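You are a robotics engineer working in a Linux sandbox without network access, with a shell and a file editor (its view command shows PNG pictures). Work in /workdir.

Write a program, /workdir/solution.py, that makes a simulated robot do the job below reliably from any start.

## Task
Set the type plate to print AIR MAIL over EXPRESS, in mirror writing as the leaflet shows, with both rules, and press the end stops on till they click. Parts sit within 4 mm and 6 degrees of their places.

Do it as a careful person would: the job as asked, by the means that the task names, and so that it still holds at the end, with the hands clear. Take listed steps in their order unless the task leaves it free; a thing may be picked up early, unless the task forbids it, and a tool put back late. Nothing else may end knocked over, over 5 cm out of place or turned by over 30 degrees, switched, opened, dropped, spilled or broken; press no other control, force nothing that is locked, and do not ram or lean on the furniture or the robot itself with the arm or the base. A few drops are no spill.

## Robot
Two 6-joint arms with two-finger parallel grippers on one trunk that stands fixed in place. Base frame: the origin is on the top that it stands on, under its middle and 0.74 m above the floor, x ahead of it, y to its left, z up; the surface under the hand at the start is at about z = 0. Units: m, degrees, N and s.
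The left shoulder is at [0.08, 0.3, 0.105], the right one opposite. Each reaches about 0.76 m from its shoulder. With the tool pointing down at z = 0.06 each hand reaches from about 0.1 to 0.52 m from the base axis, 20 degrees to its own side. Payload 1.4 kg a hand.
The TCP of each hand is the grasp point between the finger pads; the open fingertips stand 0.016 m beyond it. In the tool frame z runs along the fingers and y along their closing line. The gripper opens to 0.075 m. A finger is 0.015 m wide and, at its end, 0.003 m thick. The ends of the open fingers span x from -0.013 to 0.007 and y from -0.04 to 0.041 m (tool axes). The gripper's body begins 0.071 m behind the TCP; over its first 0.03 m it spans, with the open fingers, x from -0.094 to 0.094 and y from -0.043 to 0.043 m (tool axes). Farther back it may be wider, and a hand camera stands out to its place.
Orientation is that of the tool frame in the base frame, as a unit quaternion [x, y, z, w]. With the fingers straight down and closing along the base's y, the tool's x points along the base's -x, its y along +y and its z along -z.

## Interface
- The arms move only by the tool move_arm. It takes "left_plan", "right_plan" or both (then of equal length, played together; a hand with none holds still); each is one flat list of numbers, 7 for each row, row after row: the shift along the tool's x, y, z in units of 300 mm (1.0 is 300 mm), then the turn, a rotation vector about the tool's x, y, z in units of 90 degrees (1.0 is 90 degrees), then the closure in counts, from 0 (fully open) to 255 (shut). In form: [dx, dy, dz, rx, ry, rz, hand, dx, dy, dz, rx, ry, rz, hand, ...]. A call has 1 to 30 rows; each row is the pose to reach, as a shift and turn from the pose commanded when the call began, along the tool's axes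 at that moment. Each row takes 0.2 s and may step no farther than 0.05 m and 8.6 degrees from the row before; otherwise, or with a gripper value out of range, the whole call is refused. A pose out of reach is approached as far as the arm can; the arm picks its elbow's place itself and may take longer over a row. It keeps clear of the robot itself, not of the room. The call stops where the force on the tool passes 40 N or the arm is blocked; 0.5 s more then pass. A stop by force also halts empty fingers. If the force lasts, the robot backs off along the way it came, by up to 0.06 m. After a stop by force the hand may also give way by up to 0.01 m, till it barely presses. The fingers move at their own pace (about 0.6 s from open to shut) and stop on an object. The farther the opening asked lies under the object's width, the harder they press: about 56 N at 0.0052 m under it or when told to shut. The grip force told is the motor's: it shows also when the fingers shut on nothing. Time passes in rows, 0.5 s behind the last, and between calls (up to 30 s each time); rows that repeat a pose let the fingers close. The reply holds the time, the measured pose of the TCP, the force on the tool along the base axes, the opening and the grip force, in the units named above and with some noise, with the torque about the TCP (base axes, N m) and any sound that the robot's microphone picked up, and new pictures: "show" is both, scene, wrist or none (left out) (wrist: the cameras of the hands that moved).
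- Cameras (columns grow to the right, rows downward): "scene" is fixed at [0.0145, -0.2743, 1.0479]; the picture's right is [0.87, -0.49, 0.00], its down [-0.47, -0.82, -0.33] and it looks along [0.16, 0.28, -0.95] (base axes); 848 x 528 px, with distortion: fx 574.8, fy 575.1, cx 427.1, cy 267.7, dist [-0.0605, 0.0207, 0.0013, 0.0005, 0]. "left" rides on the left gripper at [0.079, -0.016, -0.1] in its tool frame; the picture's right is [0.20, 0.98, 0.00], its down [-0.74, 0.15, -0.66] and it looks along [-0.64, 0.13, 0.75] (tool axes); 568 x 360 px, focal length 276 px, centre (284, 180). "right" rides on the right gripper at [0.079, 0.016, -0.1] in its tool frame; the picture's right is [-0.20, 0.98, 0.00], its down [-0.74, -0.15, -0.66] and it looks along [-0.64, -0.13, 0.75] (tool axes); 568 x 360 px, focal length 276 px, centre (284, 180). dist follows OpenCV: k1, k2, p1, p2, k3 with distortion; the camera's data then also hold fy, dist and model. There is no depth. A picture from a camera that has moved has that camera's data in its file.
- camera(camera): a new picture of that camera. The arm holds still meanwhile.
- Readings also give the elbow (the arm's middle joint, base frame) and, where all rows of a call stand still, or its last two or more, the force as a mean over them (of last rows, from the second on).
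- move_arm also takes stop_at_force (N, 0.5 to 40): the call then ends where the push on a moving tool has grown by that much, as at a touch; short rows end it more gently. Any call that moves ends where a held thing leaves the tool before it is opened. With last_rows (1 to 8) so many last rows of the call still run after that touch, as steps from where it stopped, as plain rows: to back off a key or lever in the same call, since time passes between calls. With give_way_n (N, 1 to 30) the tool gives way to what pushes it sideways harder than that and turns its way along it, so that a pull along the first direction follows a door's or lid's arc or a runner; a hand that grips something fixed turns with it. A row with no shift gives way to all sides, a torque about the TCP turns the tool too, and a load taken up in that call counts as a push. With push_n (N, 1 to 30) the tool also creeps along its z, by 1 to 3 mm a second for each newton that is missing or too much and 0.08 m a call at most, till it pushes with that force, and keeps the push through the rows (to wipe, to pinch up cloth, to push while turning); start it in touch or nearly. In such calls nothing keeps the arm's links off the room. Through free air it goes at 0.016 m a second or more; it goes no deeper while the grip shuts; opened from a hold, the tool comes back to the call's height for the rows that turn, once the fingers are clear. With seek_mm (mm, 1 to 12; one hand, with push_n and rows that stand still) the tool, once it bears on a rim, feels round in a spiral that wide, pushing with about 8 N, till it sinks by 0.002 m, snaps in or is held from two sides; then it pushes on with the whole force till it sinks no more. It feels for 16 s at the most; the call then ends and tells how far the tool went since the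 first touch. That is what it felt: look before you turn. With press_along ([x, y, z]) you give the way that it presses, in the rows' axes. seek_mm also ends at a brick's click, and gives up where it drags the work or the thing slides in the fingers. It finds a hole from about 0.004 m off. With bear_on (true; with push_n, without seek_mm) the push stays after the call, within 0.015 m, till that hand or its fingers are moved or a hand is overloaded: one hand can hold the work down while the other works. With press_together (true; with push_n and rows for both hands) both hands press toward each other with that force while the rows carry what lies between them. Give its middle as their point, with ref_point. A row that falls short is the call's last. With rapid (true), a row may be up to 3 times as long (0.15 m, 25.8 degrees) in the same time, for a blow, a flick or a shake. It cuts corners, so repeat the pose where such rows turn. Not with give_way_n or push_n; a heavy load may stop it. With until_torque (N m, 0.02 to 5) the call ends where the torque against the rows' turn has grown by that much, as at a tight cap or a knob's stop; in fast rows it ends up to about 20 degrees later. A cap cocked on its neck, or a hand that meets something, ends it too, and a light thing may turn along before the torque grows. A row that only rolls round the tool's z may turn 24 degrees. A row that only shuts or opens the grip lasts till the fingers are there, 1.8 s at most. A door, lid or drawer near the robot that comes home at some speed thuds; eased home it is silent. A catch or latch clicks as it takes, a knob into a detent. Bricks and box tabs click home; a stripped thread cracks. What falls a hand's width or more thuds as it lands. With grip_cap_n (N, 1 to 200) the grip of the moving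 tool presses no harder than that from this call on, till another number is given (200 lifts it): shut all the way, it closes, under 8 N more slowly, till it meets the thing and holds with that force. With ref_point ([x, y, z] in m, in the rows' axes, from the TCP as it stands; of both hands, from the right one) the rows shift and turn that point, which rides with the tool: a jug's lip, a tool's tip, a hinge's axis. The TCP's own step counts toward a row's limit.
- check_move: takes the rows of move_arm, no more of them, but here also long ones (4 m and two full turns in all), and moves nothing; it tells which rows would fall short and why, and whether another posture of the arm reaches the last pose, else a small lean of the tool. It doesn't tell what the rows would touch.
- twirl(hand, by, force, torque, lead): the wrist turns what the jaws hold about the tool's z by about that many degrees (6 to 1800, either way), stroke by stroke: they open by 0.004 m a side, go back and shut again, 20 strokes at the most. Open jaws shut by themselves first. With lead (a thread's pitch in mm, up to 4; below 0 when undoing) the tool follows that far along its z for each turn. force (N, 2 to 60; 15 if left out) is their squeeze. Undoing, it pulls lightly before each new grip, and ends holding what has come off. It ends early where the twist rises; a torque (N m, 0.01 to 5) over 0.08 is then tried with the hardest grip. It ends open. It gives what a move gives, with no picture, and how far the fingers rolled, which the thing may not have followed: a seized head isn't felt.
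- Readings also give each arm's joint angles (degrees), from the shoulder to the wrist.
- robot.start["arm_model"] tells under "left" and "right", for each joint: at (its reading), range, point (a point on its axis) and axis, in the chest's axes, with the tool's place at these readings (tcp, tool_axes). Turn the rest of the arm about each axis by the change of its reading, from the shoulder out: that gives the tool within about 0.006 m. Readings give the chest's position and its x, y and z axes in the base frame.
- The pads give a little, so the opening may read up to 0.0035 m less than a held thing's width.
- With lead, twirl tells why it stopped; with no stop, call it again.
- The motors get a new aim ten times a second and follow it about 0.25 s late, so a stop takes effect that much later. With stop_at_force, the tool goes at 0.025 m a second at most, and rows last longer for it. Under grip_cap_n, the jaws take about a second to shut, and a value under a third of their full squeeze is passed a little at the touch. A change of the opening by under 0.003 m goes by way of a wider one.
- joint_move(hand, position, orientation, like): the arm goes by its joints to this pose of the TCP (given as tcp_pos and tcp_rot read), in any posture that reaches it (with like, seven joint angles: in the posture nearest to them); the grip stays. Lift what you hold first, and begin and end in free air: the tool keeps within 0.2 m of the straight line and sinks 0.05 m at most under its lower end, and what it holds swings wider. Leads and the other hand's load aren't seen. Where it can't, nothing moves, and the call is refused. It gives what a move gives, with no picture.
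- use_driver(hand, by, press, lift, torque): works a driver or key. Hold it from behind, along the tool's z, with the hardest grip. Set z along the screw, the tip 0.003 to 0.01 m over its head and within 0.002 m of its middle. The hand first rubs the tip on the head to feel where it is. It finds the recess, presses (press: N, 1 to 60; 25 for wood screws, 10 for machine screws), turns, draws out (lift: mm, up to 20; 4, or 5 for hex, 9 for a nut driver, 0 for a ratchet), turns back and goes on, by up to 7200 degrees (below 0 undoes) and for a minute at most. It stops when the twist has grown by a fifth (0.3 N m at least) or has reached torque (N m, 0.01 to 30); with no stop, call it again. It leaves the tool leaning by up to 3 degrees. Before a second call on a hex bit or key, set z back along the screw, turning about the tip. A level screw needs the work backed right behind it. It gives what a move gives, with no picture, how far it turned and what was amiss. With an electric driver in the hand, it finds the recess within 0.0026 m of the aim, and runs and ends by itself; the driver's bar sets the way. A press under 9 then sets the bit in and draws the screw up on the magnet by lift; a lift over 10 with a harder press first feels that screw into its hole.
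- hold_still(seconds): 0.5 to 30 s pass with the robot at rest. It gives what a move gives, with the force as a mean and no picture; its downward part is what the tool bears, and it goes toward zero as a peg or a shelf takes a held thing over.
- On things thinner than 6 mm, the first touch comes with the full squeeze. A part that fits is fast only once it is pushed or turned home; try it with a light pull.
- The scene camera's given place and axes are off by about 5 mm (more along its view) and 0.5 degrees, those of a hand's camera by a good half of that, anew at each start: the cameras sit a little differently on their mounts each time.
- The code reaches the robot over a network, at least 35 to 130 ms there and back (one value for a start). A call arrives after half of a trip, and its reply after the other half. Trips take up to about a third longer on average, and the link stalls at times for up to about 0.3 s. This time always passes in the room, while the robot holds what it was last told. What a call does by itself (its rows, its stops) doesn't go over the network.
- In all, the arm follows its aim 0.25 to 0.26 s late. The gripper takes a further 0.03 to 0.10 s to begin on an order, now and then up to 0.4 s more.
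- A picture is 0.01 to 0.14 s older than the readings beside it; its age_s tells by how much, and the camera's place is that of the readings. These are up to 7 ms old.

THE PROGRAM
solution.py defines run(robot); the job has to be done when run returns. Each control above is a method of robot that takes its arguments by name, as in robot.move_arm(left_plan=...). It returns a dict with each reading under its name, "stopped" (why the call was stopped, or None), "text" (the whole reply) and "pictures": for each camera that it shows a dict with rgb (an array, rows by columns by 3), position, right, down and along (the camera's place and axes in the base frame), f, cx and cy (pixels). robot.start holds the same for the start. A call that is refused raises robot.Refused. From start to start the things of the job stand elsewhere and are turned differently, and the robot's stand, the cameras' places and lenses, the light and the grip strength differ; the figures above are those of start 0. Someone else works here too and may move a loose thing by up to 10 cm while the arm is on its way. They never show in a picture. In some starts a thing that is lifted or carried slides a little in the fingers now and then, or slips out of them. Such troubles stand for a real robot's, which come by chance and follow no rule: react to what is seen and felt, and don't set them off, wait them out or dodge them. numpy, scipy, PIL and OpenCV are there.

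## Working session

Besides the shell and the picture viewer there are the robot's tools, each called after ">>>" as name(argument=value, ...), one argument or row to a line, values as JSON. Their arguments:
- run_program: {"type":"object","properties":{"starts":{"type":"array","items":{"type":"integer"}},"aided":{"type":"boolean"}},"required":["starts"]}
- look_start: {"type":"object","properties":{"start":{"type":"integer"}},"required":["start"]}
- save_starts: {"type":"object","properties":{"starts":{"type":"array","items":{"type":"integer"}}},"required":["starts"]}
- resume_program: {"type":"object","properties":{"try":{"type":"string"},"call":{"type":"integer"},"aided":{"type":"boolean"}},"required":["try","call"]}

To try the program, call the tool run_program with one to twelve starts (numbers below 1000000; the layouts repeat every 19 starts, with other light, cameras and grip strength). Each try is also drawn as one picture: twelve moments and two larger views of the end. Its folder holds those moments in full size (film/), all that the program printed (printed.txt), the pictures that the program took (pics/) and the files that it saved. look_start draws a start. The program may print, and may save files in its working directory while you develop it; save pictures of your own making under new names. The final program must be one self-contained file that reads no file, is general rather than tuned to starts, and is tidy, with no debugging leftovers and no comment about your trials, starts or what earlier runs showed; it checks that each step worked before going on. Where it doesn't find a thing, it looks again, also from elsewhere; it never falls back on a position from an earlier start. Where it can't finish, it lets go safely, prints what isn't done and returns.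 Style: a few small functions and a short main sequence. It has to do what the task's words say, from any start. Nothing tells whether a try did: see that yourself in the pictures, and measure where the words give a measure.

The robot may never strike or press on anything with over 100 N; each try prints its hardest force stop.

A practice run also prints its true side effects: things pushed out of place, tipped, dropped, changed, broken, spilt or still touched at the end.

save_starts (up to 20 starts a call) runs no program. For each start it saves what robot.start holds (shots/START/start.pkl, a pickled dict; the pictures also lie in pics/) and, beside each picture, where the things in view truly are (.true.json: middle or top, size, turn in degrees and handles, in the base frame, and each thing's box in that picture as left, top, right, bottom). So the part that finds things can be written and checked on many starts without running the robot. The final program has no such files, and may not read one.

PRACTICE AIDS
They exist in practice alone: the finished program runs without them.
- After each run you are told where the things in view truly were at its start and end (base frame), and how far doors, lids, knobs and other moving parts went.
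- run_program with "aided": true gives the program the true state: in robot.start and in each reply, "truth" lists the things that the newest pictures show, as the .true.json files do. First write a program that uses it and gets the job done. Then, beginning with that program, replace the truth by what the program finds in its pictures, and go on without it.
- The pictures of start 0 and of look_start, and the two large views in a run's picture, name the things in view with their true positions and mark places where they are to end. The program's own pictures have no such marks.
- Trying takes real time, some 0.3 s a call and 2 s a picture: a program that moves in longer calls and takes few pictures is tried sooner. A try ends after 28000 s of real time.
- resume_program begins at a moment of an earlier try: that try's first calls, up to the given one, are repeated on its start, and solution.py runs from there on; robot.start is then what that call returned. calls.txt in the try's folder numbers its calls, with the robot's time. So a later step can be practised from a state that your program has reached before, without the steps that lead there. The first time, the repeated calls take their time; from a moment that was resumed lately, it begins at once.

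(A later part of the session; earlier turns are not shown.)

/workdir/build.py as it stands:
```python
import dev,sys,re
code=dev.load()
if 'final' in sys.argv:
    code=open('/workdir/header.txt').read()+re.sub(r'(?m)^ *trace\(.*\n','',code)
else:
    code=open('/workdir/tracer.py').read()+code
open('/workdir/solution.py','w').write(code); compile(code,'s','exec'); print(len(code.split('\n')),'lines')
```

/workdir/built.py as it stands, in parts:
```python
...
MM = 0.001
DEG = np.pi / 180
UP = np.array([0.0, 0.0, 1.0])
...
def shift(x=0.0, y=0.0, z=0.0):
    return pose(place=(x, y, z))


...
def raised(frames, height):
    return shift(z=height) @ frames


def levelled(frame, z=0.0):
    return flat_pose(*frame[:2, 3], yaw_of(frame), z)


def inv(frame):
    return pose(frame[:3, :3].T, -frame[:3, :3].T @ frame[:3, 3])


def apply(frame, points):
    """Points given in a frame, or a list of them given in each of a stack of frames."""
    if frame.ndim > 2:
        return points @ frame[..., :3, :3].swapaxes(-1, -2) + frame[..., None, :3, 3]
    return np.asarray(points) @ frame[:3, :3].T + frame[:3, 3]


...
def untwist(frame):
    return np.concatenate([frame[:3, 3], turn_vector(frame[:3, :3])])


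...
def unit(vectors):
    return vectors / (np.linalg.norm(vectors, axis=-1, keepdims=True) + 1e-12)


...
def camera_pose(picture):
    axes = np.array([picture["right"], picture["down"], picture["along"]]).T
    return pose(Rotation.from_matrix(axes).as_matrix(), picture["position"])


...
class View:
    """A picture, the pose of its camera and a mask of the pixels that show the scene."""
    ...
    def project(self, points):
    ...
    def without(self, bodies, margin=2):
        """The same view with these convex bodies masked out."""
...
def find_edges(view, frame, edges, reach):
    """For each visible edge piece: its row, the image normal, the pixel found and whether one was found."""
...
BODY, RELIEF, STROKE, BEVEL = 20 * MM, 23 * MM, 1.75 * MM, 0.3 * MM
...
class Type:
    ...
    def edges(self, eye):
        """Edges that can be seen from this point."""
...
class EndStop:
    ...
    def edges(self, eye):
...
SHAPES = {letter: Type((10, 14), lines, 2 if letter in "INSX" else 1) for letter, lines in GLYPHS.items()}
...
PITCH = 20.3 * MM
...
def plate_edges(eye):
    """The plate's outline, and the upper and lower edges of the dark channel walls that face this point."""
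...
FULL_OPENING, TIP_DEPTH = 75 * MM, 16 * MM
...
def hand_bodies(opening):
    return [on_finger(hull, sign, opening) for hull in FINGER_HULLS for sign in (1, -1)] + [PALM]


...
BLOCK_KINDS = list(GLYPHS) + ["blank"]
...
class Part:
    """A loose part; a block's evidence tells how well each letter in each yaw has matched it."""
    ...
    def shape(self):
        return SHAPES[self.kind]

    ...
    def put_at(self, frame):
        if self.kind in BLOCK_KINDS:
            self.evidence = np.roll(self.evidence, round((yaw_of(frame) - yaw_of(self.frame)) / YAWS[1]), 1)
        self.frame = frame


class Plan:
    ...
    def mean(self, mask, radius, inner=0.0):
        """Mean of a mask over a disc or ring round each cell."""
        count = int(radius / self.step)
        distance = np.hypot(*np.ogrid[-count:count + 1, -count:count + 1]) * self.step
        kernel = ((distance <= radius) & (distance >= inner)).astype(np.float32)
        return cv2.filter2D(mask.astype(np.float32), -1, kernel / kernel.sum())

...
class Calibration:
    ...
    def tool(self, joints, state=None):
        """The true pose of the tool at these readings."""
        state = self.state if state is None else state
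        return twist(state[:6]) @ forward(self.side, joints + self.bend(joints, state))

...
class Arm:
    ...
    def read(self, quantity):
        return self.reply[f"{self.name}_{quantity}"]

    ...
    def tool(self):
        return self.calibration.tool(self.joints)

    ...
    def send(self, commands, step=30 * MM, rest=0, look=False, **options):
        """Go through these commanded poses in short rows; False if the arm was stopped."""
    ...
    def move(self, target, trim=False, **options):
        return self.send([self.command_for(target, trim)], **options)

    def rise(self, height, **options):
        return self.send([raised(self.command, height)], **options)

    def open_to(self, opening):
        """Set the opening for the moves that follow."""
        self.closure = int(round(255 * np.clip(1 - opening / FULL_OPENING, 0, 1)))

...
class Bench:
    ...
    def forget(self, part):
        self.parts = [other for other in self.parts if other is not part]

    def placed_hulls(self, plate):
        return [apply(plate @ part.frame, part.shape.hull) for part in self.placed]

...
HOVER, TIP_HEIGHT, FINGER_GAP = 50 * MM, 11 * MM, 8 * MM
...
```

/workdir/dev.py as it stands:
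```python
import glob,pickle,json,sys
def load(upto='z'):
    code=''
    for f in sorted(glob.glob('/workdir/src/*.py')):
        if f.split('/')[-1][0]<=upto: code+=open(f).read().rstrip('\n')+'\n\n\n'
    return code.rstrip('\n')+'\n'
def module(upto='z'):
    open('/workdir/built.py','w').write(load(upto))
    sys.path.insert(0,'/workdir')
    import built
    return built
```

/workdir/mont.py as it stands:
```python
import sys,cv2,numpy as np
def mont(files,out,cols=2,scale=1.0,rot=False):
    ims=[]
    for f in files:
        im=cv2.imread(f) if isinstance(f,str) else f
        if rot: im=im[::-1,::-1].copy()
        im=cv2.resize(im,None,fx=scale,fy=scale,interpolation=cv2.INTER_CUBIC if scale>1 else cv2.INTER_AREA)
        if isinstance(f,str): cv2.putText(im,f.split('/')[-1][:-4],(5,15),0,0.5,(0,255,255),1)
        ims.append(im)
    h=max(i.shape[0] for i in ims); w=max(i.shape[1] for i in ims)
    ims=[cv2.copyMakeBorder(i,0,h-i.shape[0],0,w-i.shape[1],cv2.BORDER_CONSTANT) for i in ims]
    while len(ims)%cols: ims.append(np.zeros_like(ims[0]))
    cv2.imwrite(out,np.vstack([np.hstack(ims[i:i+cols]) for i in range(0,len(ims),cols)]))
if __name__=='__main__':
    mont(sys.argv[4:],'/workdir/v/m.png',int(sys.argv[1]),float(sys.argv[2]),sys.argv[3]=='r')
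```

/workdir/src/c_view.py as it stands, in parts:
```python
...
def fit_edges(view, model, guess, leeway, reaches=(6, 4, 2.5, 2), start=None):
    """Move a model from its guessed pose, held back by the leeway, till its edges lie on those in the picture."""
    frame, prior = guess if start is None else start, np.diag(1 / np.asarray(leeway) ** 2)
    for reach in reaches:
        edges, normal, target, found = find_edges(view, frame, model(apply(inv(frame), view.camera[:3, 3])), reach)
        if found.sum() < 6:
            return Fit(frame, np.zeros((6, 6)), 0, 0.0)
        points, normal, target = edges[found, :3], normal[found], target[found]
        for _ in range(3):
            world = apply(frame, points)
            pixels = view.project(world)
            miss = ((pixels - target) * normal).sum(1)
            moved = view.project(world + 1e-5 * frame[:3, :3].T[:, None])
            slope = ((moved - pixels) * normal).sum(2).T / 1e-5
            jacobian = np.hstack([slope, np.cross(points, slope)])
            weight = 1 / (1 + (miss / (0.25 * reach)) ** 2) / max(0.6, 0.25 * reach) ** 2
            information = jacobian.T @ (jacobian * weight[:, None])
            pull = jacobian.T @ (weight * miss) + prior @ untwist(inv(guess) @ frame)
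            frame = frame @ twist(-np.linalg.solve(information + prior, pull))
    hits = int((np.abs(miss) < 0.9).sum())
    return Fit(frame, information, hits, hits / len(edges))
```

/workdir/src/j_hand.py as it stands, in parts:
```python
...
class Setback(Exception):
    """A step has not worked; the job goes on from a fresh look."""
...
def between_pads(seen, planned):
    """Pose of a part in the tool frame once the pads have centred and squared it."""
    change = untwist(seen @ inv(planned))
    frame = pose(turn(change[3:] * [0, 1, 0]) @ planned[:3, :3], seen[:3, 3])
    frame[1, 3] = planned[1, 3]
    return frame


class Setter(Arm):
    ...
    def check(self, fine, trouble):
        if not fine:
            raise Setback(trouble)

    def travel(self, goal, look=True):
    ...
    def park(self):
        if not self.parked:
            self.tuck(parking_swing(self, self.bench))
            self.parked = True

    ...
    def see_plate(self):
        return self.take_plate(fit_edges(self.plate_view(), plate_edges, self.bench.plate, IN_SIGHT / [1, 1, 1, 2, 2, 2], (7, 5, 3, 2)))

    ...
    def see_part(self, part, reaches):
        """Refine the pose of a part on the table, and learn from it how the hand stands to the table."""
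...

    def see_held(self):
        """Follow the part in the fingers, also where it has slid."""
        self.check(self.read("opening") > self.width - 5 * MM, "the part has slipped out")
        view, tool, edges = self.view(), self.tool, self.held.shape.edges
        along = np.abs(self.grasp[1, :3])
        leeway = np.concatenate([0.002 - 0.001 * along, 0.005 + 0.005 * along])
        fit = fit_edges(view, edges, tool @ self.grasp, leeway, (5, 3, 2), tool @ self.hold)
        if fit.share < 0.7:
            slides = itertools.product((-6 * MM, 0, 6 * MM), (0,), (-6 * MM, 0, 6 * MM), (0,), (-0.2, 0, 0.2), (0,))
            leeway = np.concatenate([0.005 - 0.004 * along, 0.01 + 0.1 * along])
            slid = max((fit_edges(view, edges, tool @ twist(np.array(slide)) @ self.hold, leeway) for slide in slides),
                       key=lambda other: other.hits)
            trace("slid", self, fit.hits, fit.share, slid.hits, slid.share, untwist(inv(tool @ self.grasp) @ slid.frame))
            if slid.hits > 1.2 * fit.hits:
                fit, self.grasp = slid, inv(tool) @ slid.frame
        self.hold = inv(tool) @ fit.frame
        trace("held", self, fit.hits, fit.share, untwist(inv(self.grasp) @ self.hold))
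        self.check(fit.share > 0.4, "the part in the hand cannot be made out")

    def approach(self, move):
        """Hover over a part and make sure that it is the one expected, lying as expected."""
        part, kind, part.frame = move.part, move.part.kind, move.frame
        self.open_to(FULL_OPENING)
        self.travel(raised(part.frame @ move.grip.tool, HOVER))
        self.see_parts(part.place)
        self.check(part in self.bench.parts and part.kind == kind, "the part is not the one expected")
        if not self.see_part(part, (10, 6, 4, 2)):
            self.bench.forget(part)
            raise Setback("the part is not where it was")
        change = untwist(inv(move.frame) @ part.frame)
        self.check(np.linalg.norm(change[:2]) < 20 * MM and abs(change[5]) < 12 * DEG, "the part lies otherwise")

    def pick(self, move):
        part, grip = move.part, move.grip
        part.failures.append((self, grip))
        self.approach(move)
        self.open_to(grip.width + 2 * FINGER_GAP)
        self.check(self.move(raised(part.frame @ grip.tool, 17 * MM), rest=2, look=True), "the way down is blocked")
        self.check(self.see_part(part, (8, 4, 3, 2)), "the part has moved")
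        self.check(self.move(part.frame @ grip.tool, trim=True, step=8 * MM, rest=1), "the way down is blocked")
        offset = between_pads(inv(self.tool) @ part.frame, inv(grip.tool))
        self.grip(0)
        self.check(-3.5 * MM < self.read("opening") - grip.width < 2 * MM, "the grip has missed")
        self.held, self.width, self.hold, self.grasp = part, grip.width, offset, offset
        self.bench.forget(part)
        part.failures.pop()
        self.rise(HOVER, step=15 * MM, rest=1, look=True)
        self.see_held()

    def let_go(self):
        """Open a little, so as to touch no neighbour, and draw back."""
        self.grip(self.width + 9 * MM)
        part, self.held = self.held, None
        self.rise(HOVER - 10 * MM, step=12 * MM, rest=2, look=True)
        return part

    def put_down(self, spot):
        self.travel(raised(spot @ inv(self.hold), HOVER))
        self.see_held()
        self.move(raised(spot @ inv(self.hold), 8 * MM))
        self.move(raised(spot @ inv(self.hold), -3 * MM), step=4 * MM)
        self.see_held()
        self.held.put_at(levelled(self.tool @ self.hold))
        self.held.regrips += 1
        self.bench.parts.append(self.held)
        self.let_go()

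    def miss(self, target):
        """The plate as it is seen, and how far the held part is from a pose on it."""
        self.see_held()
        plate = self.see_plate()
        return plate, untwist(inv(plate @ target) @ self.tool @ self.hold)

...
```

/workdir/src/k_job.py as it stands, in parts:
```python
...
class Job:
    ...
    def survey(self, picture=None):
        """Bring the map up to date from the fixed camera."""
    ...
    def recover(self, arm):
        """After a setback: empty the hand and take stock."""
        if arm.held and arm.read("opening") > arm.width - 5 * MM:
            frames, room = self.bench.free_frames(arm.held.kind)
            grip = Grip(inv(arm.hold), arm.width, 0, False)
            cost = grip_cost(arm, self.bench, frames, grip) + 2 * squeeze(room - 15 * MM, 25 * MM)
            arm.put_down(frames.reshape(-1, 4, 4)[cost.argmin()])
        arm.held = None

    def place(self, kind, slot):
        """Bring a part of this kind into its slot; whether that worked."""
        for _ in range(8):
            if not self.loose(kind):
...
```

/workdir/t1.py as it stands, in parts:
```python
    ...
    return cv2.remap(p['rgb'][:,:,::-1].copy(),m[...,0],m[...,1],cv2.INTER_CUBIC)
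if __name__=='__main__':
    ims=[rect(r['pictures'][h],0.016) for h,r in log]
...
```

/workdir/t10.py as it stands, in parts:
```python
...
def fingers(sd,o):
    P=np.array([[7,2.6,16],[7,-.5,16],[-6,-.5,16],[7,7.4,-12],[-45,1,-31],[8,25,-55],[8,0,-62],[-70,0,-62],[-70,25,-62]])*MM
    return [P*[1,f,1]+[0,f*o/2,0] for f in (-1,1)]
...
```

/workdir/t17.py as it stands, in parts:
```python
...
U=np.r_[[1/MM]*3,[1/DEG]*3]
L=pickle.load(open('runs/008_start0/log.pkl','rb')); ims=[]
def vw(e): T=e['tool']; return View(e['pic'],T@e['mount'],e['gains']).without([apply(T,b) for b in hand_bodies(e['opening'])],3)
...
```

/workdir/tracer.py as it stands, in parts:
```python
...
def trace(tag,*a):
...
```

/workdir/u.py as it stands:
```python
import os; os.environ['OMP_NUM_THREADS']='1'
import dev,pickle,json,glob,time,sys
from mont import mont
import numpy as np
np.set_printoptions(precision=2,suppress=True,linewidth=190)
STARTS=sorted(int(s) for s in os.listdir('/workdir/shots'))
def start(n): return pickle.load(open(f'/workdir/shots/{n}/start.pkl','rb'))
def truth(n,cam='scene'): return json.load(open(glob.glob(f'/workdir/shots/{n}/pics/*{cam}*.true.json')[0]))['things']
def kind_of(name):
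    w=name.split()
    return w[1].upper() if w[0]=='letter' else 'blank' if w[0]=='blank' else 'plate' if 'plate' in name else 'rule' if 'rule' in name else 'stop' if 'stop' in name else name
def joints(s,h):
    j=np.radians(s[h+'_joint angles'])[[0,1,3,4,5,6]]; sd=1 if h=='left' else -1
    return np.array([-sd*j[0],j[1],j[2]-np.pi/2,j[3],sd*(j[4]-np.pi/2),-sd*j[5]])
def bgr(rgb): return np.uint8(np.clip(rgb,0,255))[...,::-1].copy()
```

```bash
cd /workdir; cat > show.py <<'E'
from u import *
import cv2
_B=dev.module('z')
from built import *
import built
built.trace=lambda *a:None
U=np.r_[[1/MM]*3,[1/DEG]*3]
def rdir(n): return glob.glob(f'/workdir/runs/{n}*')[0]
def LOG(n):
    d=rdir(n); f=open(d+'/log.pkl','rb'); L=[]
    while True:
        try: L.append(pickle.load(f))
        except Exception: break
    if isinstance(L[0],list): return L[0]
    idx={}
    for j in sorted(glob.glob(d+'/pics/*.json')):
        if 'true' in j: continue
        m=json.load(open(j))
        if 'position' in m: idx[tuple(np.round(list(m['position'])+list(m['right'])+[m.get('age_s',0)],4))]=j[:-5]+'.png'
    for e in L:
        if e.get('pic'): p=e['pic']; e['file']=idx.get(tuple(np.round(list(p['position'])+list(p['right'])+[p.get('age_s',0)],4)))
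    return L
def pic(e):
    if 'rgb' in e['pic']: return e['pic']
    return dict(e['pic'],rgb=cv2.imread(e['file'])[...,::-1])
def vw(e): T=e['tool']; return View(pic(e),T@e['mount'],e['gains']).without([apply(T,b) for b in hand_bodies(e['opening'])],3)
def draw(v,F,E,im,S,reach=2):
    e,n,t,f=find_edges(v,F,E,reach); p=v.project(apply(F,e[:,:3]))
    for a,b,nn,ff in zip(p,t,n,f): cv2.circle(im,tuple(np.round((a+.5)*S-.5).astype(int).tolist()),1,(0,255,0) if ff and abs((a-b)@nn)<.9 else (255,0,255),-1)
def ov(e,S=2,crop=None,plate=True,marks=True):
    T=e['tool']; v=vw(e)
    im=cv2.resize(bgr(pic(e)['rgb']*e['gains']*1.2),None,fx=S,fy=S,interpolation=cv2.INTER_CUBIC)
    if marks:
        cs,_=cv2.findContours(np.uint8(cv2.resize(v.clear,None,fx=S,fy=S)<.5),0,1); cv2.drawContours(im,cs,-1,(255,200,0),1)
        F=e['frame'] if 'frame' in e else T@e['H'] if 'H' in e else None
        if F is not None: draw(v,F,SHAPES[e['kind']].edges(apply(inv(F),v.camera[:3,3])),im,S); v=v.without([apply(F,SHAPES[e['kind']].hull)])
        if plate: v=v.without([apply(e['plate']@F,SHAPES[k].hull) for k,F in e['set']]); draw(v,e['plate'],plate_edges(apply(inv(e['plate']),v.camera[:3,3])),im,S)
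    if crop: x0,y0,x1,y1=crop; im=im[int(y0*S):int(y1*S),int(x0*S):int(x1*S)].copy()
    cv2.putText(im,f"{e.get('n','')} {e['tag']}",(5,15),0,.5,(0,255,255),1); return im
if __name__=='__main__':
    L=LOG(sys.argv[1])
    mont([ov(L[abs(int(i))],float(sys.argv[3]),eval(sys.argv[4]),marks=i[0]!='-') for i in sys.argv[5:]],'v/m.png',int(sys.argv[2]))
E
python3 show.py 014 4 3 "(210,120,360,260)" 12 23 44 48 51 58 70 74 80 82 86 89; sed -n 90,125p runs/014_start0/trace.txt | cut -c1-200
```

```text
89 held L t=130.9 21 0.75 [-0.8 -0.1  0.7 -0.1 -0.1  0.1]
90 plate L t=130.9 79 0.96 [-0.4  0.1 -0.7  0.   0.1  0. ]
91 aim L t=130.9 [ 2.4 -0.6  9.4 -0.1 -1.6  0.1]
92 held L t=132.1 22 0.79 [-0.6 -0.1  0.6 -0.1 -0.2  0. ]
93 plate L t=132.1 80 0.98 [-0.1 -0.4 -1.   0.1  0.1 -0.1]
94 aim L t=132.1 [ 2.9 -0.4  9.2  0.1 -1.5  0. ]
95 held L t=133.3 22 0.79 [-0.5 -0.1  0.6 -0.  -0.2  0. ]
96 plate L t=133.3 81 0.99 [-0.2  0.1 -0.7  0.1  0.2  0. ]
97 aim L t=133.3 [ 3.2 -0.2  9.1  0.1 -1.4 -0. ]
98 held L t=134.6 22 0.79 [-0.5 -0.1  0.5 -0.1 -0.2  0. ]
99 plate L t=134.6 78 0.96 [-0.6  0.  -0.5  0.   0.2  0. ]
100 aim L t=134.6 [ 3.5 -0.   9.   0.3 -1.3 -0.1]
101 held L t=135.8 22 0.79 [-0.2 -0.   0.2 -0.1 -0.2  0. ]
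102 plate L t=135.8 78 0.96 [-0.5  0.2 -0.9 -0.   0.1  0. ]
103 aim L t=135.8 [ 4.3  0.4  8.6  0.6 -1.2 -0.2]
104 slid L t=138.3 3 0.11 15 0.62 [  8.2   0.5   4.7  -0.1 -27.8  -0. ]
105 held L t=138.3 15 0.62 [0. 0. 0. 0. 0. 0.]
106 plate L t=138.3 87 0.98 [ 0.1 -0.2 -1.1 -0.   0.1 -0. ]
107 sunk L t=138.3 [  3.    2.   11.1   0.6 -27.7  -0. ] [-2.1, 3.3, 18.6]
108 stopped L t=141.2 stopped in row 5 (left hand): the force on the tool passed its limit at 40 N (the readings are from after the stop); the commanded pose is now the measured one [0.7, -1.0, 1.9]
109 held L t=141.2 20 0.83 [ 1.8  0.3 -1.4 -0.  -0.7 -0. ]
110 plate L t=141.2 49 0.67 [ 0.1  2.7  1.8  1.6 -0.1  0. ]
111 held L t=142.6 19 0.79 [ 1.8  0.4 -1.4  0.  -0.7 -0. ]
112 plate L t=142.6 13 0.23 [-0.   2.6 -3.6 -0.2  0.  -0.4]
113 held L t=152.9 21 0.84 [ 1.9  0.3 -2.2 -0.  -0.7 -0. ]
114 held L t=155.3 21 0.84 [ 1.9  0.2 -1.8 -0.  -0.7  0. ]
115 move R cost 0.01 left (0.121,0.540,0) lean 15 w 28 spot None
116 part L t=160.6 R(0.121,0.538,5) 51 0.93 [-3.2  0.4  4.4  0.6 -0.8 -0. ]
117 part L t=162.1 R(0.119,0.537,5) 51 0.94 [-0.   0.  -0.5 -0.1  0.1 -0.5]
118 held L t=166.5 19 0.73 [ 2.5 -0.1 -0.8 -0.   0.2  0. ]
119 held L t=174.5 19 0.73 [ 2.2 -0.1 -0.5  0.   0.2 -0. ]
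120 plate L t=174.5 11 0.16 [ 5.8  0.5  1.7 -0.1 -0.1  0.2]
121 held L t=182.6 19 0.73 [ 2.4 -0.1 -0.7 -0.   0.2  0. ]
122 held L t=184.8 22 0.85 [ 2.  -0.2 -0.5  0.   0.3 -0. ]
123 move R cost 0.01 left (0.119,0.541,-0) lean 15 w 28 spot None
124 part L t=190.2 R(0.118,0.540,0) 55 0.95 [-0.5 -0.2  0.6 -0.   0.2 -0.8]
```

View /workdir/v/m.png

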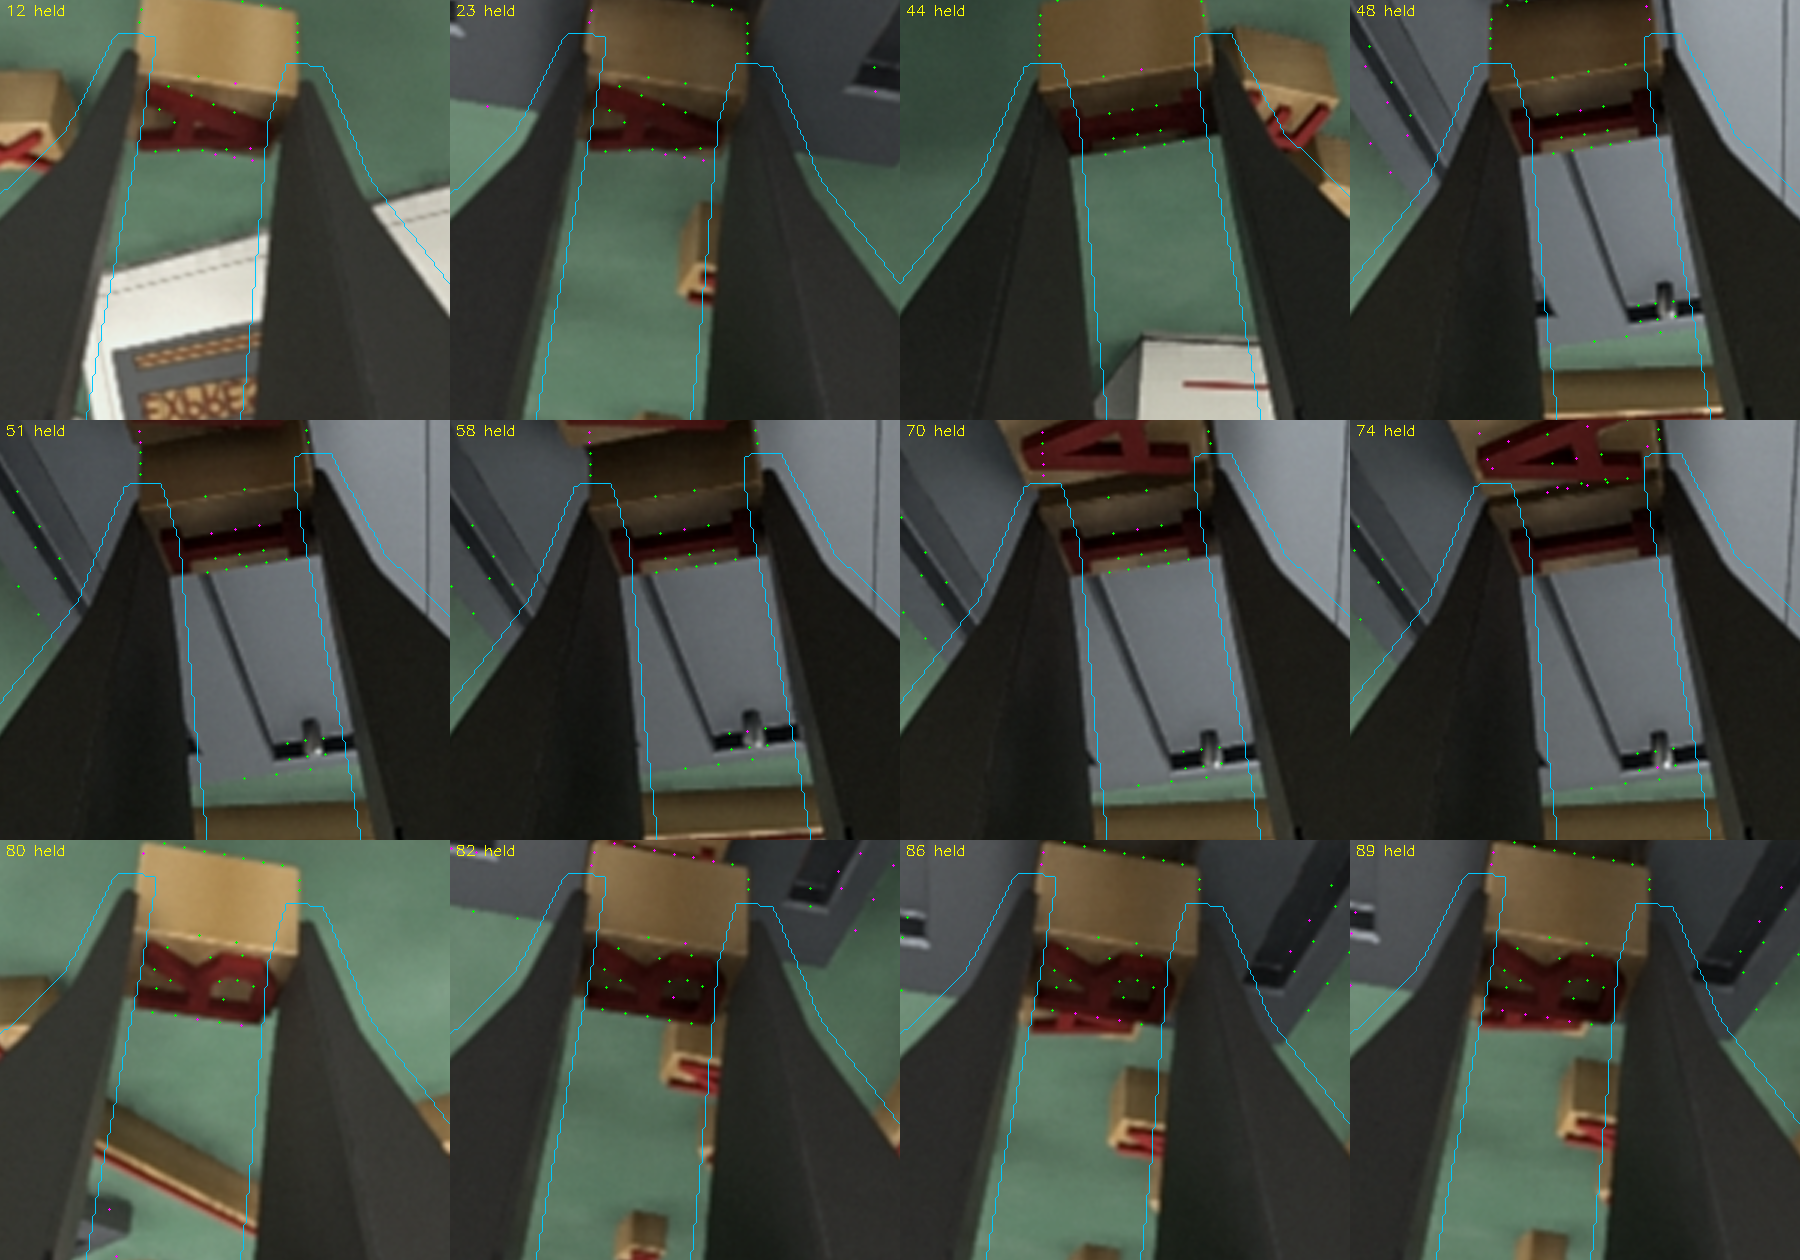

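```bash
cd /workdir; python3 - <<'E'
s=open('src/c_view.py').read()
s=s.replace('''    """Move a model from its guessed pose, held back by the leeway, till its edges lie on those in the picture."""
    frame, prior = guess if start is None else start, np.diag(1 / np.asarray(leeway) ** 2)
''','''    """Move a model from its guessed pose till its edges lie on those in the picture.

    The leeway holds it back: six standard deviations in the model's frame, or their covariance.
    """
    frame = guess if start is None else start
    prior = np.linalg.inv(leeway if leeway.ndim == 2 else np.diag(leeway ** 2))
''')
open('src/c_view.py','w').write(s)
s=open('src/j_hand.py').read()
a=s.index('    def see_held('); b=s.index('    def approach(')
s=s[:a]+'''    def see_held(self):
        """Follow the part in the fingers. Its distance from the camera is kept as it was at the grip."""
        self.check(self.read("opening") > self.width - 5 * MM, "the part has slipped out")
        view, frame = self.view(), self.tool @ self.hold
        eye = view.camera[:3, 3]
        nearer = [hull for hull in self.bench.placed_hulls(self.bench.plate)
                  if np.linalg.norm((hull.mean(0) - eye)[:2]) < np.linalg.norm((frame[:3, 3] - eye)[:2]) - 8 * MM]
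        sight, closing = unit(apply(inv(frame), eye) - UP * BODY), self.hold[1, :3]
        sliding = 3 * MM * np.cross(sight, closing), 0.3 * MM * sight, 0.7 * MM * closing
        leeway = np.diag(np.r_[0, 0, 0, 0.005 + 0.005 * np.abs(closing)] ** 2)
        leeway[:3, :3] = sum(np.outer(way, way) for way in sliding)
        fit = fit_edges(view.without(nearer), self.held.shape.edges, self.tool @ self.grasp, leeway, (5, 3, 2), frame)
        self.hold = inv(self.tool) @ fit.frame
        trace("held", self, fit.hits, fit.share, untwist(inv(self.grasp) @ self.hold))
        return fit.share > 0.45 and np.linalg.norm((self.hold - self.grasp)[:3, 3]) < 4 * MM

'''+s[b:]
a=s.index('    def pick('); 
s=s[:a]+'''    def pick(self, move):
        part, grip = move.part, move.grip
        part.failures.append((self, grip))
        self.approach(move)
        self.open_to(grip.width + 2 * FINGER_GAP)
        for height in (17 * MM, 0):
            target = raised(part.frame @ grip.tool, height)
            self.check(self.move(target, trim=not height, step=10 * MM, rest=2, look=True), "the way down is blocked")
            self.check(self.see_part(part, (8, 4, 3, 2)), "the part has moved")
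        self.hold = self.grasp = between_pads(inv(self.tool) @ part.frame, inv(grip.tool))
        trace("grasp", self, untwist(grip.tool @ self.grasp))
        self.grip(0)
        self.check(-3.5 * MM < self.read("opening") - grip.width < 2 * MM, "the grip has missed")
        self.held, self.width = part, grip.width
        self.bench.forget(part)
        part.failures.pop()
        self.rise(HOVER, step=15 * MM, rest=1, look=True)
        self.see_held()

    def let_go(self):
        """Open a little, so as to touch no neighbour, and draw back."""
        self.grip(self.width + 9 * MM)
        part, self.held = self.held, None
        self.rise(22 * MM, step=11 * MM)
        self.open_to(FULL_OPENING)
        self.rise(8 * MM, rest=3, look=True)
        return part

    def put_down(self, spot):
        self.travel(raised(spot @ inv(self.hold), HOVER))
        self.see_held()
        self.move(raised(spot @ inv(self.hold), 8 * MM))
        self.move(raised(spot @ inv(self.hold), -3 * MM), step=4 * MM)
        self.held.put_at(levelled(self.tool @ self.hold))
        self.held.regrips += 1
        self.bench.parts.append(self.held)
        self.let_go()

    def miss(self, target):
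        """The plate as it is seen, and how far the held part is from a pose on it."""
        self.check(self.see_held(), "the part has slid in the fingers")
        plate = self.see_plate()
        return plate, untwist(inv(plate @ target) @ self.tool @ self.hold)

    def aim(self, target, tolerance):
        """Bring the held part to a pose over the plate by sight; False if it rests on something."""
        plate = self.bench.plate
        for _ in range(6):
            self.move(plate @ target @ inv(self.hold), trim=True, step=10 * MM, rest=2, look=True)
            plate, miss = self.miss(target)
            trace("aim", self, miss)
            if (np.abs(miss) < tolerance).all() or miss[2] > 5 * MM:
                break
        return miss[2] < 5 * MM

    def sink(self, entry):
        """Lower the held block or rule into its channel; whether it is down."""
        length = self.held.shape.half[0]
        along = 0.8 * MM if self.held.kind == "rule" else 2 * MM
        if not self.aim(raised(entry, 9 * MM), [along, 0.8 * MM, 2 * MM, 0.03, 0.03, min(0.025, 0.6 * MM / length)]):
            return False
        self.rise(-16 * MM, step=2 * MM, look=True)
        miss = self.miss(entry)[1]
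        trace("sunk", self, miss, self.read("wrist_force"))
        return miss[2] + abs(miss[4]) * length < 3.5 * MM

    def close_up(self, slot):
        """Slide the held block along its channel till it lies against its neighbour."""
        self.rise(4 * MM, look=True)
        for _ in range(4):
            plate, miss = self.miss(slot)
            trace("slide", self, miss, self.read("wrist_force"))
            if miss[0] > -0.5 * MM:
                return
            self.send([shift(*plate[:3, 0] * (2 * MM - miss[0])) @ self.command], step=2 * MM, rest=1, look=True)

    def press_on(self, slot):
        """Press the held end stop on to its pin; whether it clicked home."""
        if not self.aim(raised(slot, 14 * MM), [0.6 * MM, 0.6 * MM, 2 * MM, 0.03, 0.03, 1]):
            return False
        self.rise(-18 * MM, step=2 * MM, look=True)
        trace("stop down", self, self.miss(slot)[1], self.read("wrist_force"), self.reply["text"][-200:])
        self.send([], rest=15, push_n=25, press_along=(self.tool[:3, :3].T @ -UP).tolist(), look=True)
        trace("stop pressed", self, self.miss(slot)[1], self.read("wrist_force"), self.reply["text"][-200:])
        return self.miss(slot)[1][2] < 2 * MM

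    def entry(self, slot):
        """Where the held part goes down: a block leaves a gap to its neighbour."""
        if self.held.kind not in BLOCK_KINDS:
            return slot
        line = [part.place[0] - PITCH for part in self.bench.placed if abs(part.place[1] - slot[1, 3]) < 10 * MM]
        return shift(min(line + [slot[0, 3]]) - 5 * MM, *slot[1:3, 3])

    def see_set(self, part):
        """Measure where a part sits on the plate."""
        plate = self.see_plate()
        others = [apply(plate @ other.frame, other.shape.hull) for other in self.bench.placed if other is not part]
        eye, place = self.view().camera[:2, 3], (plate @ part.frame)[:2, 3]
        nearer = [hull for hull in others if np.linalg.norm(hull.mean(0)[:2] - eye) < np.linalg.norm(place - eye) - 8 * MM]
        leeway = np.array([3 * MM, 0.5 * MM, 0.3 * MM, 0.005, 0.005, 0.01])
        fit = fit_edges(self.view().without(nearer), part.shape.edges, plate @ part.frame, leeway, (6, 4, 2.5, 2))
        trace("set", self, Part(part.kind, fit.frame), fit.hits, fit.share, untwist(inv(plate @ part.frame) @ fit.frame))
        return inv(plate) @ fit.frame

    def set_in(self, slot):
        entry = self.entry(slot)
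        self.travel(raised(self.bench.plate @ entry @ inv(self.hold), HOVER - 5 * MM))
        self.miss(entry)
        seat = self.press_on if self.held.kind == "stop" else self.sink
        for _ in range(4):
            self.aim(raised(entry, 27 * MM), [2 * MM, 2 * MM, 3 * MM, 1, 1, 1])
            if seat(entry):
                break
            self.rise(27 * MM, step=8 * MM)
        else:
            raise Setback("the part does not go in")
        if self.held.kind in BLOCK_KINDS:
            self.close_up(slot)
        self.held.frame = slot
        part = self.let_go()
        self.bench.placed.append(part)
        part.frame = shift(self.see_set(part)[0, 3], *slot[1:3, 3])
'''
open('src/j_hand.py','w').write(s)
s=open('src/k_job.py').read()
s=s.replace('''        arm.held = None
''','''        arm.held = None
        for other in self.arms:
            other.park()
        self.survey()
''')
open('src/k_job.py','w').write(s)
E
python3 build.py
```

```text
1537 lines
```

>>> run_program(
  starts=[0],
)

```text
start 0: the program crashed; ended at 0 s after 0 calls; force stops 0; side effects: none; picture: runs/015_start0/film.png
truly, at the start (base frame, m): type plate middle [0.31, 0.0, 0.011], turned -90.0 degrees; letter a type block middle [0.433, 0.103, 0.012], turned -48.0 degrees; letter i type block middle [0.332, -0.412, 0.012], turned 22.0 degrees; letter r type block middle [0.269, 0.234, 0.012], turned -133.0 degrees; blank type block middle [0.427, -0.328, 0.01], turned 73.0 degrees; letter m type block middle [0.19, 0.047, 0.012], turned 34.0 degrees; letter a type block middle [0.419, 0.274, 0.012], turned -14.0 degrees; letter i type block middle [0.467, 0.351, 0.012], turned -58.0 degrees; letter l type block middle [0.232, 0.163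, 0.012], turned -139.0 degrees; letter e type block middle [0.382, -0.359, 0.012], turned -10.0 degrees; letter x type block middle [0.453, 0.017, 0.012], turned 150.0 degrees; letter p type block middle [0.173, -0.117, 0.012], turned 129.0 degrees; letter r type block middle [0.255, 0.359, 0.012], turned -62.0 degrees; letter e type block middle [0.501, -0.072, 0.012], turned 25.0 degrees; letter s type block middle [0.225, -0.23, 0.012], turned 123.0 degrees; letter s type block middle [0.397, -0.23, 0.012], turned 25.0 degrees
truly, at the end (base frame, m): type plate middle [0.31, 0.0, 0.011], turned -90.0 degrees; letter a type block middle [0.433, 0.103, 0.012], turned -48.0 degrees; letter i type block middle [0.332, -0.412, 0.012], turned 22.0 degrees; letter r type block middle [0.269, 0.234, 0.012], turned -133.0 degrees; blank type block middle [0.427, -0.328, 0.01], turned 73.0 degrees; letter m type block middle [0.19, 0.047, 0.012], turned 34.0 degrees; letter a type block middle [0.419, 0.274, 0.012], turned -14.0 degrees; letter i type block middle [0.467, 0.351, 0.012], turned -58.0 degrees; letter l type block middle [0.232, 0.163, 0.012], turned -139.0 degrees; letter e type block middle [0.382, -0.359, 0.012], turned -10.0 degrees; letter x type block middle [0.453, 0.017, 0.012], turned 150.0 degrees; letter p type block middle [0.173, -0.117, 0.012], turned 129.0 degrees; letter r type block middle [0.255, 0.359, 0.012], turned -62.0 degrees; letter e type block middle [0.501, -0.072, 0.012], turned 25.0 degrees; letter s type block middle [0.225, -0.23, 0.012], turned 123.0 degrees; letter s type block middle [0.397, -0.23, 0.012], turned 25.0 degrees
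Traceback (most recent call last):
  File "solution.py", line 1530, in run
    job.prepare()
    ~~~~~~~~~~~^^
  File "solution.py", line 1456, in prepare
    arm.measure_mount()
    ~~~~~~~~~~~~~~~~~^^
  File "solution.py", line 829, in measure_mount
    fit = fit_edges(View(self.picture, nominal, self.gains), open_finger_edges, np.eye(4),
  File "solution.py", line 295, in fit_edges
    prior = np.linalg.inv(leeway if leeway.ndim == 2 else np.diag(leeway ** 2))
                                    ^^^^^^^^^^^
AttributeError: 'list' object has no attribute 'ndim'
```

```bash
cd /workdir; sed -i 's/prior = np.linalg.inv(leeway if leeway.ndim == 2 else np.diag(leeway \*\* 2))/prior = np.linalg.inv(leeway if np.ndim(leeway) == 2 else np.diag(np.square(leeway)))/' src/c_view.py; python3 build.py; python3 -m pyflakes solution.py 2>&1 | head; wc -l src/*
```

```text
1537 lines
python3.13: No module named pyflakes
   84 src/a_geom.py
   55 src/b_kin.py
  146 src/c_view.py
  195 src/d_shapes.py
  204 src/e_find.py
  162 src/g_arm.py
   89 src/h_bench.py
  176 src/i_plan.py
  267 src/j_hand.py
  116 src/k_job.py
 1494 total
```

>>> run_program(
  starts=[0],
)

```text
start 0: the program ran to its end; ended at 472 s after 236 calls; force stops 0; side effects: none; picture: runs/016_start0/film.png
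truly, at the start (base frame, m): type plate middle [0.31, 0.0, 0.011], turned -90.0 degrees; letter a type block middle [0.433, 0.103, 0.012], turned -48.0 degrees; letter i type block middle [0.332, -0.412, 0.012], turned 22.0 degrees; letter r type block middle [0.269, 0.234, 0.012], turned -133.0 degrees; blank type block middle [0.427, -0.328, 0.01], turned 73.0 degrees; letter m type block middle [0.19, 0.047, 0.012], turned 34.0 degrees; letter a type block middle [0.419, 0.274, 0.012], turned -14.0 degrees; letter i type block middle [0.467, 0.351, 0.012], turned -58.0 degrees; letter l type block middle [0.232, 0.163, 0.012], turned -139.0 degrees; letter e type block middle [0.382, -0.359, 0.012], turned -10.0 degrees; letter x type block middle [0.453, 0.017, 0.012], turned 150.0 degrees; letter p type block middle [0.173, -0.117, 0.012], turned 129.0 degrees; letter r type block middle [0.255, 0.359, 0.012], turned -62.0 degrees; letter e type block middle [0.501, -0.072, 0.012], turned 25.0 degrees; letter s type block middle [0.225, -0.23, 0.012], turned 123.0 degrees; letter s type block middle [0.397, -0.23, 0.012], turned 25.0 degrees
truly, at the end (base frame, m): type plate middle [0.317, 0.03, 0.011], turned -89.0 degrees; letter a type block middle [0.433, 0.103, 0.012], turned -48.0 degrees; letter i type block middle [0.344, -0.032, 0.021], turned 90.0 degrees; letter r type block middle [0.269, 0.234, 0.012], turned -133.0 degrees; blank type block middle [0.128, 0.539, 0.01], turned -179.0 degrees; letter m type block middle [0.19, 0.047, 0.012], turned 34.0 degrees; letter a type block middle [0.344, -0.052, 0.021], turned -90.0 degrees; letter i type block middle [0.467, 0.351, 0.012], turned -58.0 degrees; letter l type block middle [0.232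, 0.163, 0.012], turned -139.0 degrees; letter e type block middle [0.382, -0.359, 0.012], turned -10.0 degrees; letter x type block middle [0.453, 0.017, 0.012], turned 150.0 degrees; letter p type block middle [0.173, -0.117, 0.012], turned 129.0 degrees; letter r type block middle [0.342, -0.007, 0.024], turned -94.0 degrees; letter e type block middle [0.501, -0.072, 0.012], turned 25.0 degrees; letter s type block middle [0.225, -0.23, 0.012], turned 123.0 degrees; letter s type block middle [0.397, -0.23, 0.012], turned 25.0 degrees
blank: the part has slid in the fingers
blank: the part has slid in the fingers
blank: the part has slid in the fingers
blank: the part has slid in the fingers
blank: the part has slid in the fingers
blank: the part has slid in the fingers
blank: the part has slid in the fingers
blank: the part has slid in the fingers
Not set: blank, M, A, I, L, E, X, P, R, E, S, S, rule, rule, stop, stop
```

```bash
cd /workdir; grep -v -E "^[0-9]+ (plate|survey|way)" runs/016_start0/trace.txt | cut -c1-150 | head -100
```

```text
9 move A cost 0.01 left (0.413,0.279,-15) lean 15 w 28 spot None
10 part L t=30.2 A(0.407,0.280,-15) 52 0.96 [ 0.8  0.3 -0.1 -0.4 -0.5 -0.3]
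11 part L t=32.1 A(0.408,0.280,-15) 50 0.93 [ 0.3  0.3 -1.4 -0.1 -0.8  0.1]
12 part L t=33.7 A(0.407,0.281,-15) 45 0.87 [ 1.9 -0.  -1.9 -0.8 -0.7 -0.9]
13 grasp L t=33.7 [ 1.   0.  -0.5  0.   0.   0. ]
14 held L t=36.8 21 0.81 [ 0.4 -0.1  0.3  0.1 -0.2 -0. ]
15 held L t=40.6 22 0.85 [ 0.5 -0.2  0.4  0.1 -0.3 -0. ]
17 held L t=42.0 21 0.81 [ 0.4 -0.1  0.4  0.1 -0.2 -0. ]
19 aim L t=42.0 [ 1.5  0.3  1.7  0.4  0.3 -0.3]
20 held L t=43.5 22 0.85 [ 0.4 -0.   0.4  0.  -0.2 -0. ]
22 aim L t=43.5 [ 0.7 -1.7 -0.6  0.   0.1 -0.3]
23 held L t=44.7 22 0.85 [ 0.4 -0.1  0.4  0.  -0.2 -0. ]
25 aim L t=44.7 [-0.7 -0.4 -1.1  0.   0.2 -0.2]
26 held L t=47.1 18 0.67 [ 0.5 -0.3  0.4 -0.  -0.3  0. ]
28 sunk L t=47.1 [ 0.4 -0.3  0.7 -0.1 -0.3 -0.1] [0.6, -1.3, 3.8]
29 held L t=48.0 18 0.69 [ 0.5 -0.   0.5  0.  -0.3 -0. ]
31 slide L t=48.0 [-4.6 -0.1  0.8 -0.  -0.2 -0.2] [-0.4, 0.5, 3.1]
32 held L t=49.6 19 0.73 [ 0.5 -0.1  0.5  0.  -0.3 -0. ]
34 slide L t=49.6 [-4.1 -0.2  0.8 -0.5  0.2  0.3] [0.0, 1.6, 1.8]
35 held L t=51.3 21 0.75 [ 0.4 -0.4  0.4  0.  -0.2  0. ]
37 slide L t=51.3 [-2.4 -0.6  0.8 -0.7  0.9  0.6] [-1.1, 3.3, 2.0]
38 held L t=52.7 19 0.68 [ 0.4 -0.3  0.4  0.  -0.2 -0. ]
40 slide L t=52.7 [-2.5 -0.5  0.9 -0.8  1.6  0.7] [-1.6, 3.9, 1.4]
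42 set L t=58.2 A(0.338,-0.046,-89) 34 0.65 [-1.1 -0.   0.2  0.  -0.1  0.3]
43 move I cost 0.01 right (0.325,-0.408,-155) lean 15 w 28 spot None
50 part R t=85.1 I(0.326,-0.408,-155) 52 0.96 [-0.1 -0.3 -0.8 -2.3 -0.2 -0.4]
51 part R t=87.0 I(0.326,-0.409,-158) 52 0.96 [-1.1 -0.1 -1.3 -0.9  0.4  1.3]
52 part R t=88.4 I(0.326,-0.409,-157) 49 0.96 [-0.8 -0.4 -0.8 -1.2  0.1  0.6]
53 grasp R t=88.4 [-0.9  0.   0.8  0.   0.3  0. ]
54 held R t=91.5 27 1.00 [-0.1 -0.1  0.  -0.   0.1  0. ]
55 held R t=95.7 26 0.96 [-0.2 -0.2  0.1 -0.   0.1  0. ]
57 held R t=97.1 26 0.96 [-0.2 -0.1  0.   0.   0.1  0. ]
59 aim R t=97.1 [-0.5  0.9  3.3  0.5  0.2 -0. ]
60 held R t=98.3 27 1.00 [-0.2 -0.2  0.1 -0.   0.1  0. ]
62 aim R t=98.3 [ 0.7 -1.  -1.4 -0.   0.1 -0. ]
63 held R t=99.8 12 0.92 [ 0.   0.  -0.1  0.  -0.2  0. ]
65 aim R t=99.8 [-0.5  0.2  0.7 -0.1 -0.5  0.1]
66 held R t=102.0 8 0.73 [ 0.1  0.  -0.1  0.  -0.1  0. ]
68 sunk R t=102.0 [-0.2 -0.6 -0.9 -0.2 -0.2  0.1] [1.4, 0.2, 6.6]
69 held R t=102.8 8 0.73 [ 0.1  0.  -0.1  0.  -0.   0. ]
71 slide R t=102.8 [-6.6 -0.5 -0.8 -0.1 -0.2  0.1] [0.8, 0.0, 1.6]
72 held R t=104.7 9 0.82 [ 0.   0.  -0.1  0.  -0.1  0. ]
74 slide R t=104.7 [-5.9 -0.1 -0.7  0.5  0.5  0.3] [1.2, 1.3, 2.2]
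75 held R t=106.3 8 1.00 [ 0.1 -0.  -0.1  0.   0.   0. ]
77 slide R t=106.3 [ 1.1  0.  -0.6  0.6  1.   0.4] [-0.2, 2.4, 1.9]
79 set R t=110.0 I(0.338,-0.028,-89) 18 0.95 [ 1.9 -0.5 -0.   0.  -0.   0.2]
80 move R cost 0.01 left (0.250,0.365,-60) lean 15 w 28 spot None
81 part L t=123.8 R(0.248,0.366,-65) 53 0.91 [-1.6 -0.1  1.3  0.2  0.3  1.6]
82 part L t=125.6 R(0.247,0.366,-63) 51 0.94 [-1.4 -0.5  0.5 -0.7 -0.1 -0.3]
83 part L t=127.1 R(0.246,0.367,-64) 49 0.94 [ 0.4 -0.2  0.3 -1.4 -0.2 -0.8]
84 grasp L t=127.1 [ 1.   0.   1.2  0.  -0.   0. ]
85 held L t=130.1 25 0.93 [ 0.1 -0.   0.1 -0.   0.   0. ]
86 held L t=134.7 17 0.63 [-0.  -0.1 -0.  -0.   0.3  0. ]
88 held L t=136.2 20 0.74 [ 0.2 -0.   0.1 -0.   0.1  0. ]
90 aim L t=136.2 [ 1.6  1.1  3.   0.2 -0.3 -0. ]
91 held L t=137.4 21 0.78 [ 0.1 -0.1  0.2 -0.1  0.1  0.1]
93 aim L t=137.4 [-1.1 -0.6 -2.4 -0.1  0.1  0.3]
94 held L t=138.8 21 0.81 [ 0.1 -0.2  0.2 -0.1 -0.1  0.1]
96 aim L t=138.8 [ 0.3  0.5  1.3  0.1 -0.1  0.2]
97 held L t=141.3 24 0.89 [ 0.2 -0.2  0.1 -0.   0.1  0. ]
99 sunk L t=141.3 [ 0.8 -0.5 -0.2  0.1 -0.1  0.1] [0.0, -1.2, 6.4]
100 held L t=142.1 25 0.93 [ 0.2  0.1  0.1 -0.  -0.   0. ]
102 slide L t=142.1 [-4.1 -0.1 -0.1  0.1 -0.2  0.1] [-0.1, 0.1, 1.4]
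103 held L t=143.8 24 0.89 [ 0.2  0.   0.1 -0.   0.1  0. ]
105 slide L t=143.8 [-2.  -0.1 -0.1 -0.1  0.   0.3] [0.0, 1.6, 0.5]
106 held L t=145.0 25 0.93 [ 0.2 -0.2  0.1 -0.   0.1  0. ]
108 slide L t=145.0 [-0.6 -0.3  0.  -0.2  0.6  0.4] [-0.7, 1.5, 2.0]
109 held L t=146.2 25 0.93 [ 0.2  0.   0.1 -0.   0.   0. ]
111 slide L t=146.2 [-0.5 -0.1  0.  -0.1  1.1  0.5] [-1.0, 2.4, 1.5]
113 set L t=151.5 R(0.338,-0.006,-90) 40 0.71 [-0.9 -0.2  0.1 -0.1 -0.1 -0.6]
114 move blank cost 0.01 right (0.417,-0.326,-110) lean 15 w 28 spot None
115 part R t=166.4 blank(0.419,-0.323,-110) 44 1.00 [ 0.3 -0.   1.1 -0.  -0.2  2.7]
116 part R t=168.3 blank(0.419,-0.323,-107) 44 1.00 [-0.1 -0.3 -0.9 -0.8 -0.4  0.5]
117 part R t=169.7 blank(0.419,-0.323,-107) 42 1.00 [ 0.6 -0.2  0.1 -0.2  0.  -0.7]
118 grasp R t=169.7 [ 0.9 -0.   0.6  0.   0.1  0. ]
119 held R t=172.7 17 0.77 [-0.6 -0.3  0.7 -0.   0.2 -0. ]
120 held R t=177.0 18 0.82 [-0.7 -0.3  0.6  0.   0.1 -0. ]
122 held R t=178.4 16 0.73 [-0.6 -0.4  0.6  0.   0.1 -0. ]
124 aim R t=178.4 [ 0.1  0.6  2.3  0.  -0.2 -0.2]
125 held R t=180.0 9 1.00 [-0.2 -0.5  0.2  0.  -0.3  0. ]
127 aim R t=180.0 [ 0.8  0.2  0.3  0.2 -0.4  0.2]
128 held R t=182.3 0 0.00 [-0.2 -0.5  0.2  0.  -0.3  0. ]
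129 held R t=186.1 17 0.77 [-0.6 -0.3  0.7 -0.   0.2 -0. ]
131 move blank cost 0.01 left (0.166,-0.046,-90) lean 15 w 28 spot None
132 part L t=208.4 blank(0.166,-0.046,-90) 43 0.98 [-3.  -0.3  4.2 -0.8 -1.2 -1.6]
133 part L t=210.2 blank(0.166,-0.043,-92) 43 0.98 [-1.3 -0.2  1.6 -0.9 -0.7 -0.4]
134 part L t=211.7 blank(0.166,-0.042,-93) 44 1.00 [ 0.5  0.4 -0.3 -1.3 -0.7  0.1]
135 grasp L t=211.7 [-0.1  0.   0.3  0.   0.1  0. ]
136 held L t=214.7 12 0.67 [ 0.5 -0.1  0.7  0.   0.  -0. ]
137 held L t=217.3 9 0.47 [ 0.2 -0.2  0.2 -0.  -0.  -0. ]
139 held L t=218.8 10 0.59 [ 0.5 -0.1  0.7  0.  -0.  -0. ]
141 aim L t=218.8 [ 1.7  1.   2.8  0.4 -0.1 -0. ]
142 held L t=220.4 12 0.67 [ 0.4 -0.1  0.5  0.  -0.2 -0. ]
144 aim L t=220.4 [-0.3 -1.9 -0.7 -0.1 -0.2 -0.1]
145 held L t=221.6 11 0.65 [ 0.4 -0.   0.6  0.  -0.2 -0. ]
147 aim L t=221.6 [ 0.4 -1.  -2.1 -0.4  0.  -0.1]
148 held L t=222.9 13 0.72 [ 0.4 -0.2  0.5  0.  -0.2 -0. ]
150 aim L t=222.9 [-0.3  0.5 -1.4 -0.   0.3  0. ]
151 held L t=225.3 11 0.61 [ 0.5 -0.5  0.6 -0.  -0.1  0. ]
153 sunk L t=225.3 [ 0.2 -0.3  0.1  0.1  0.1 -0. ] [-0.7, 0.2, 5.2]
```

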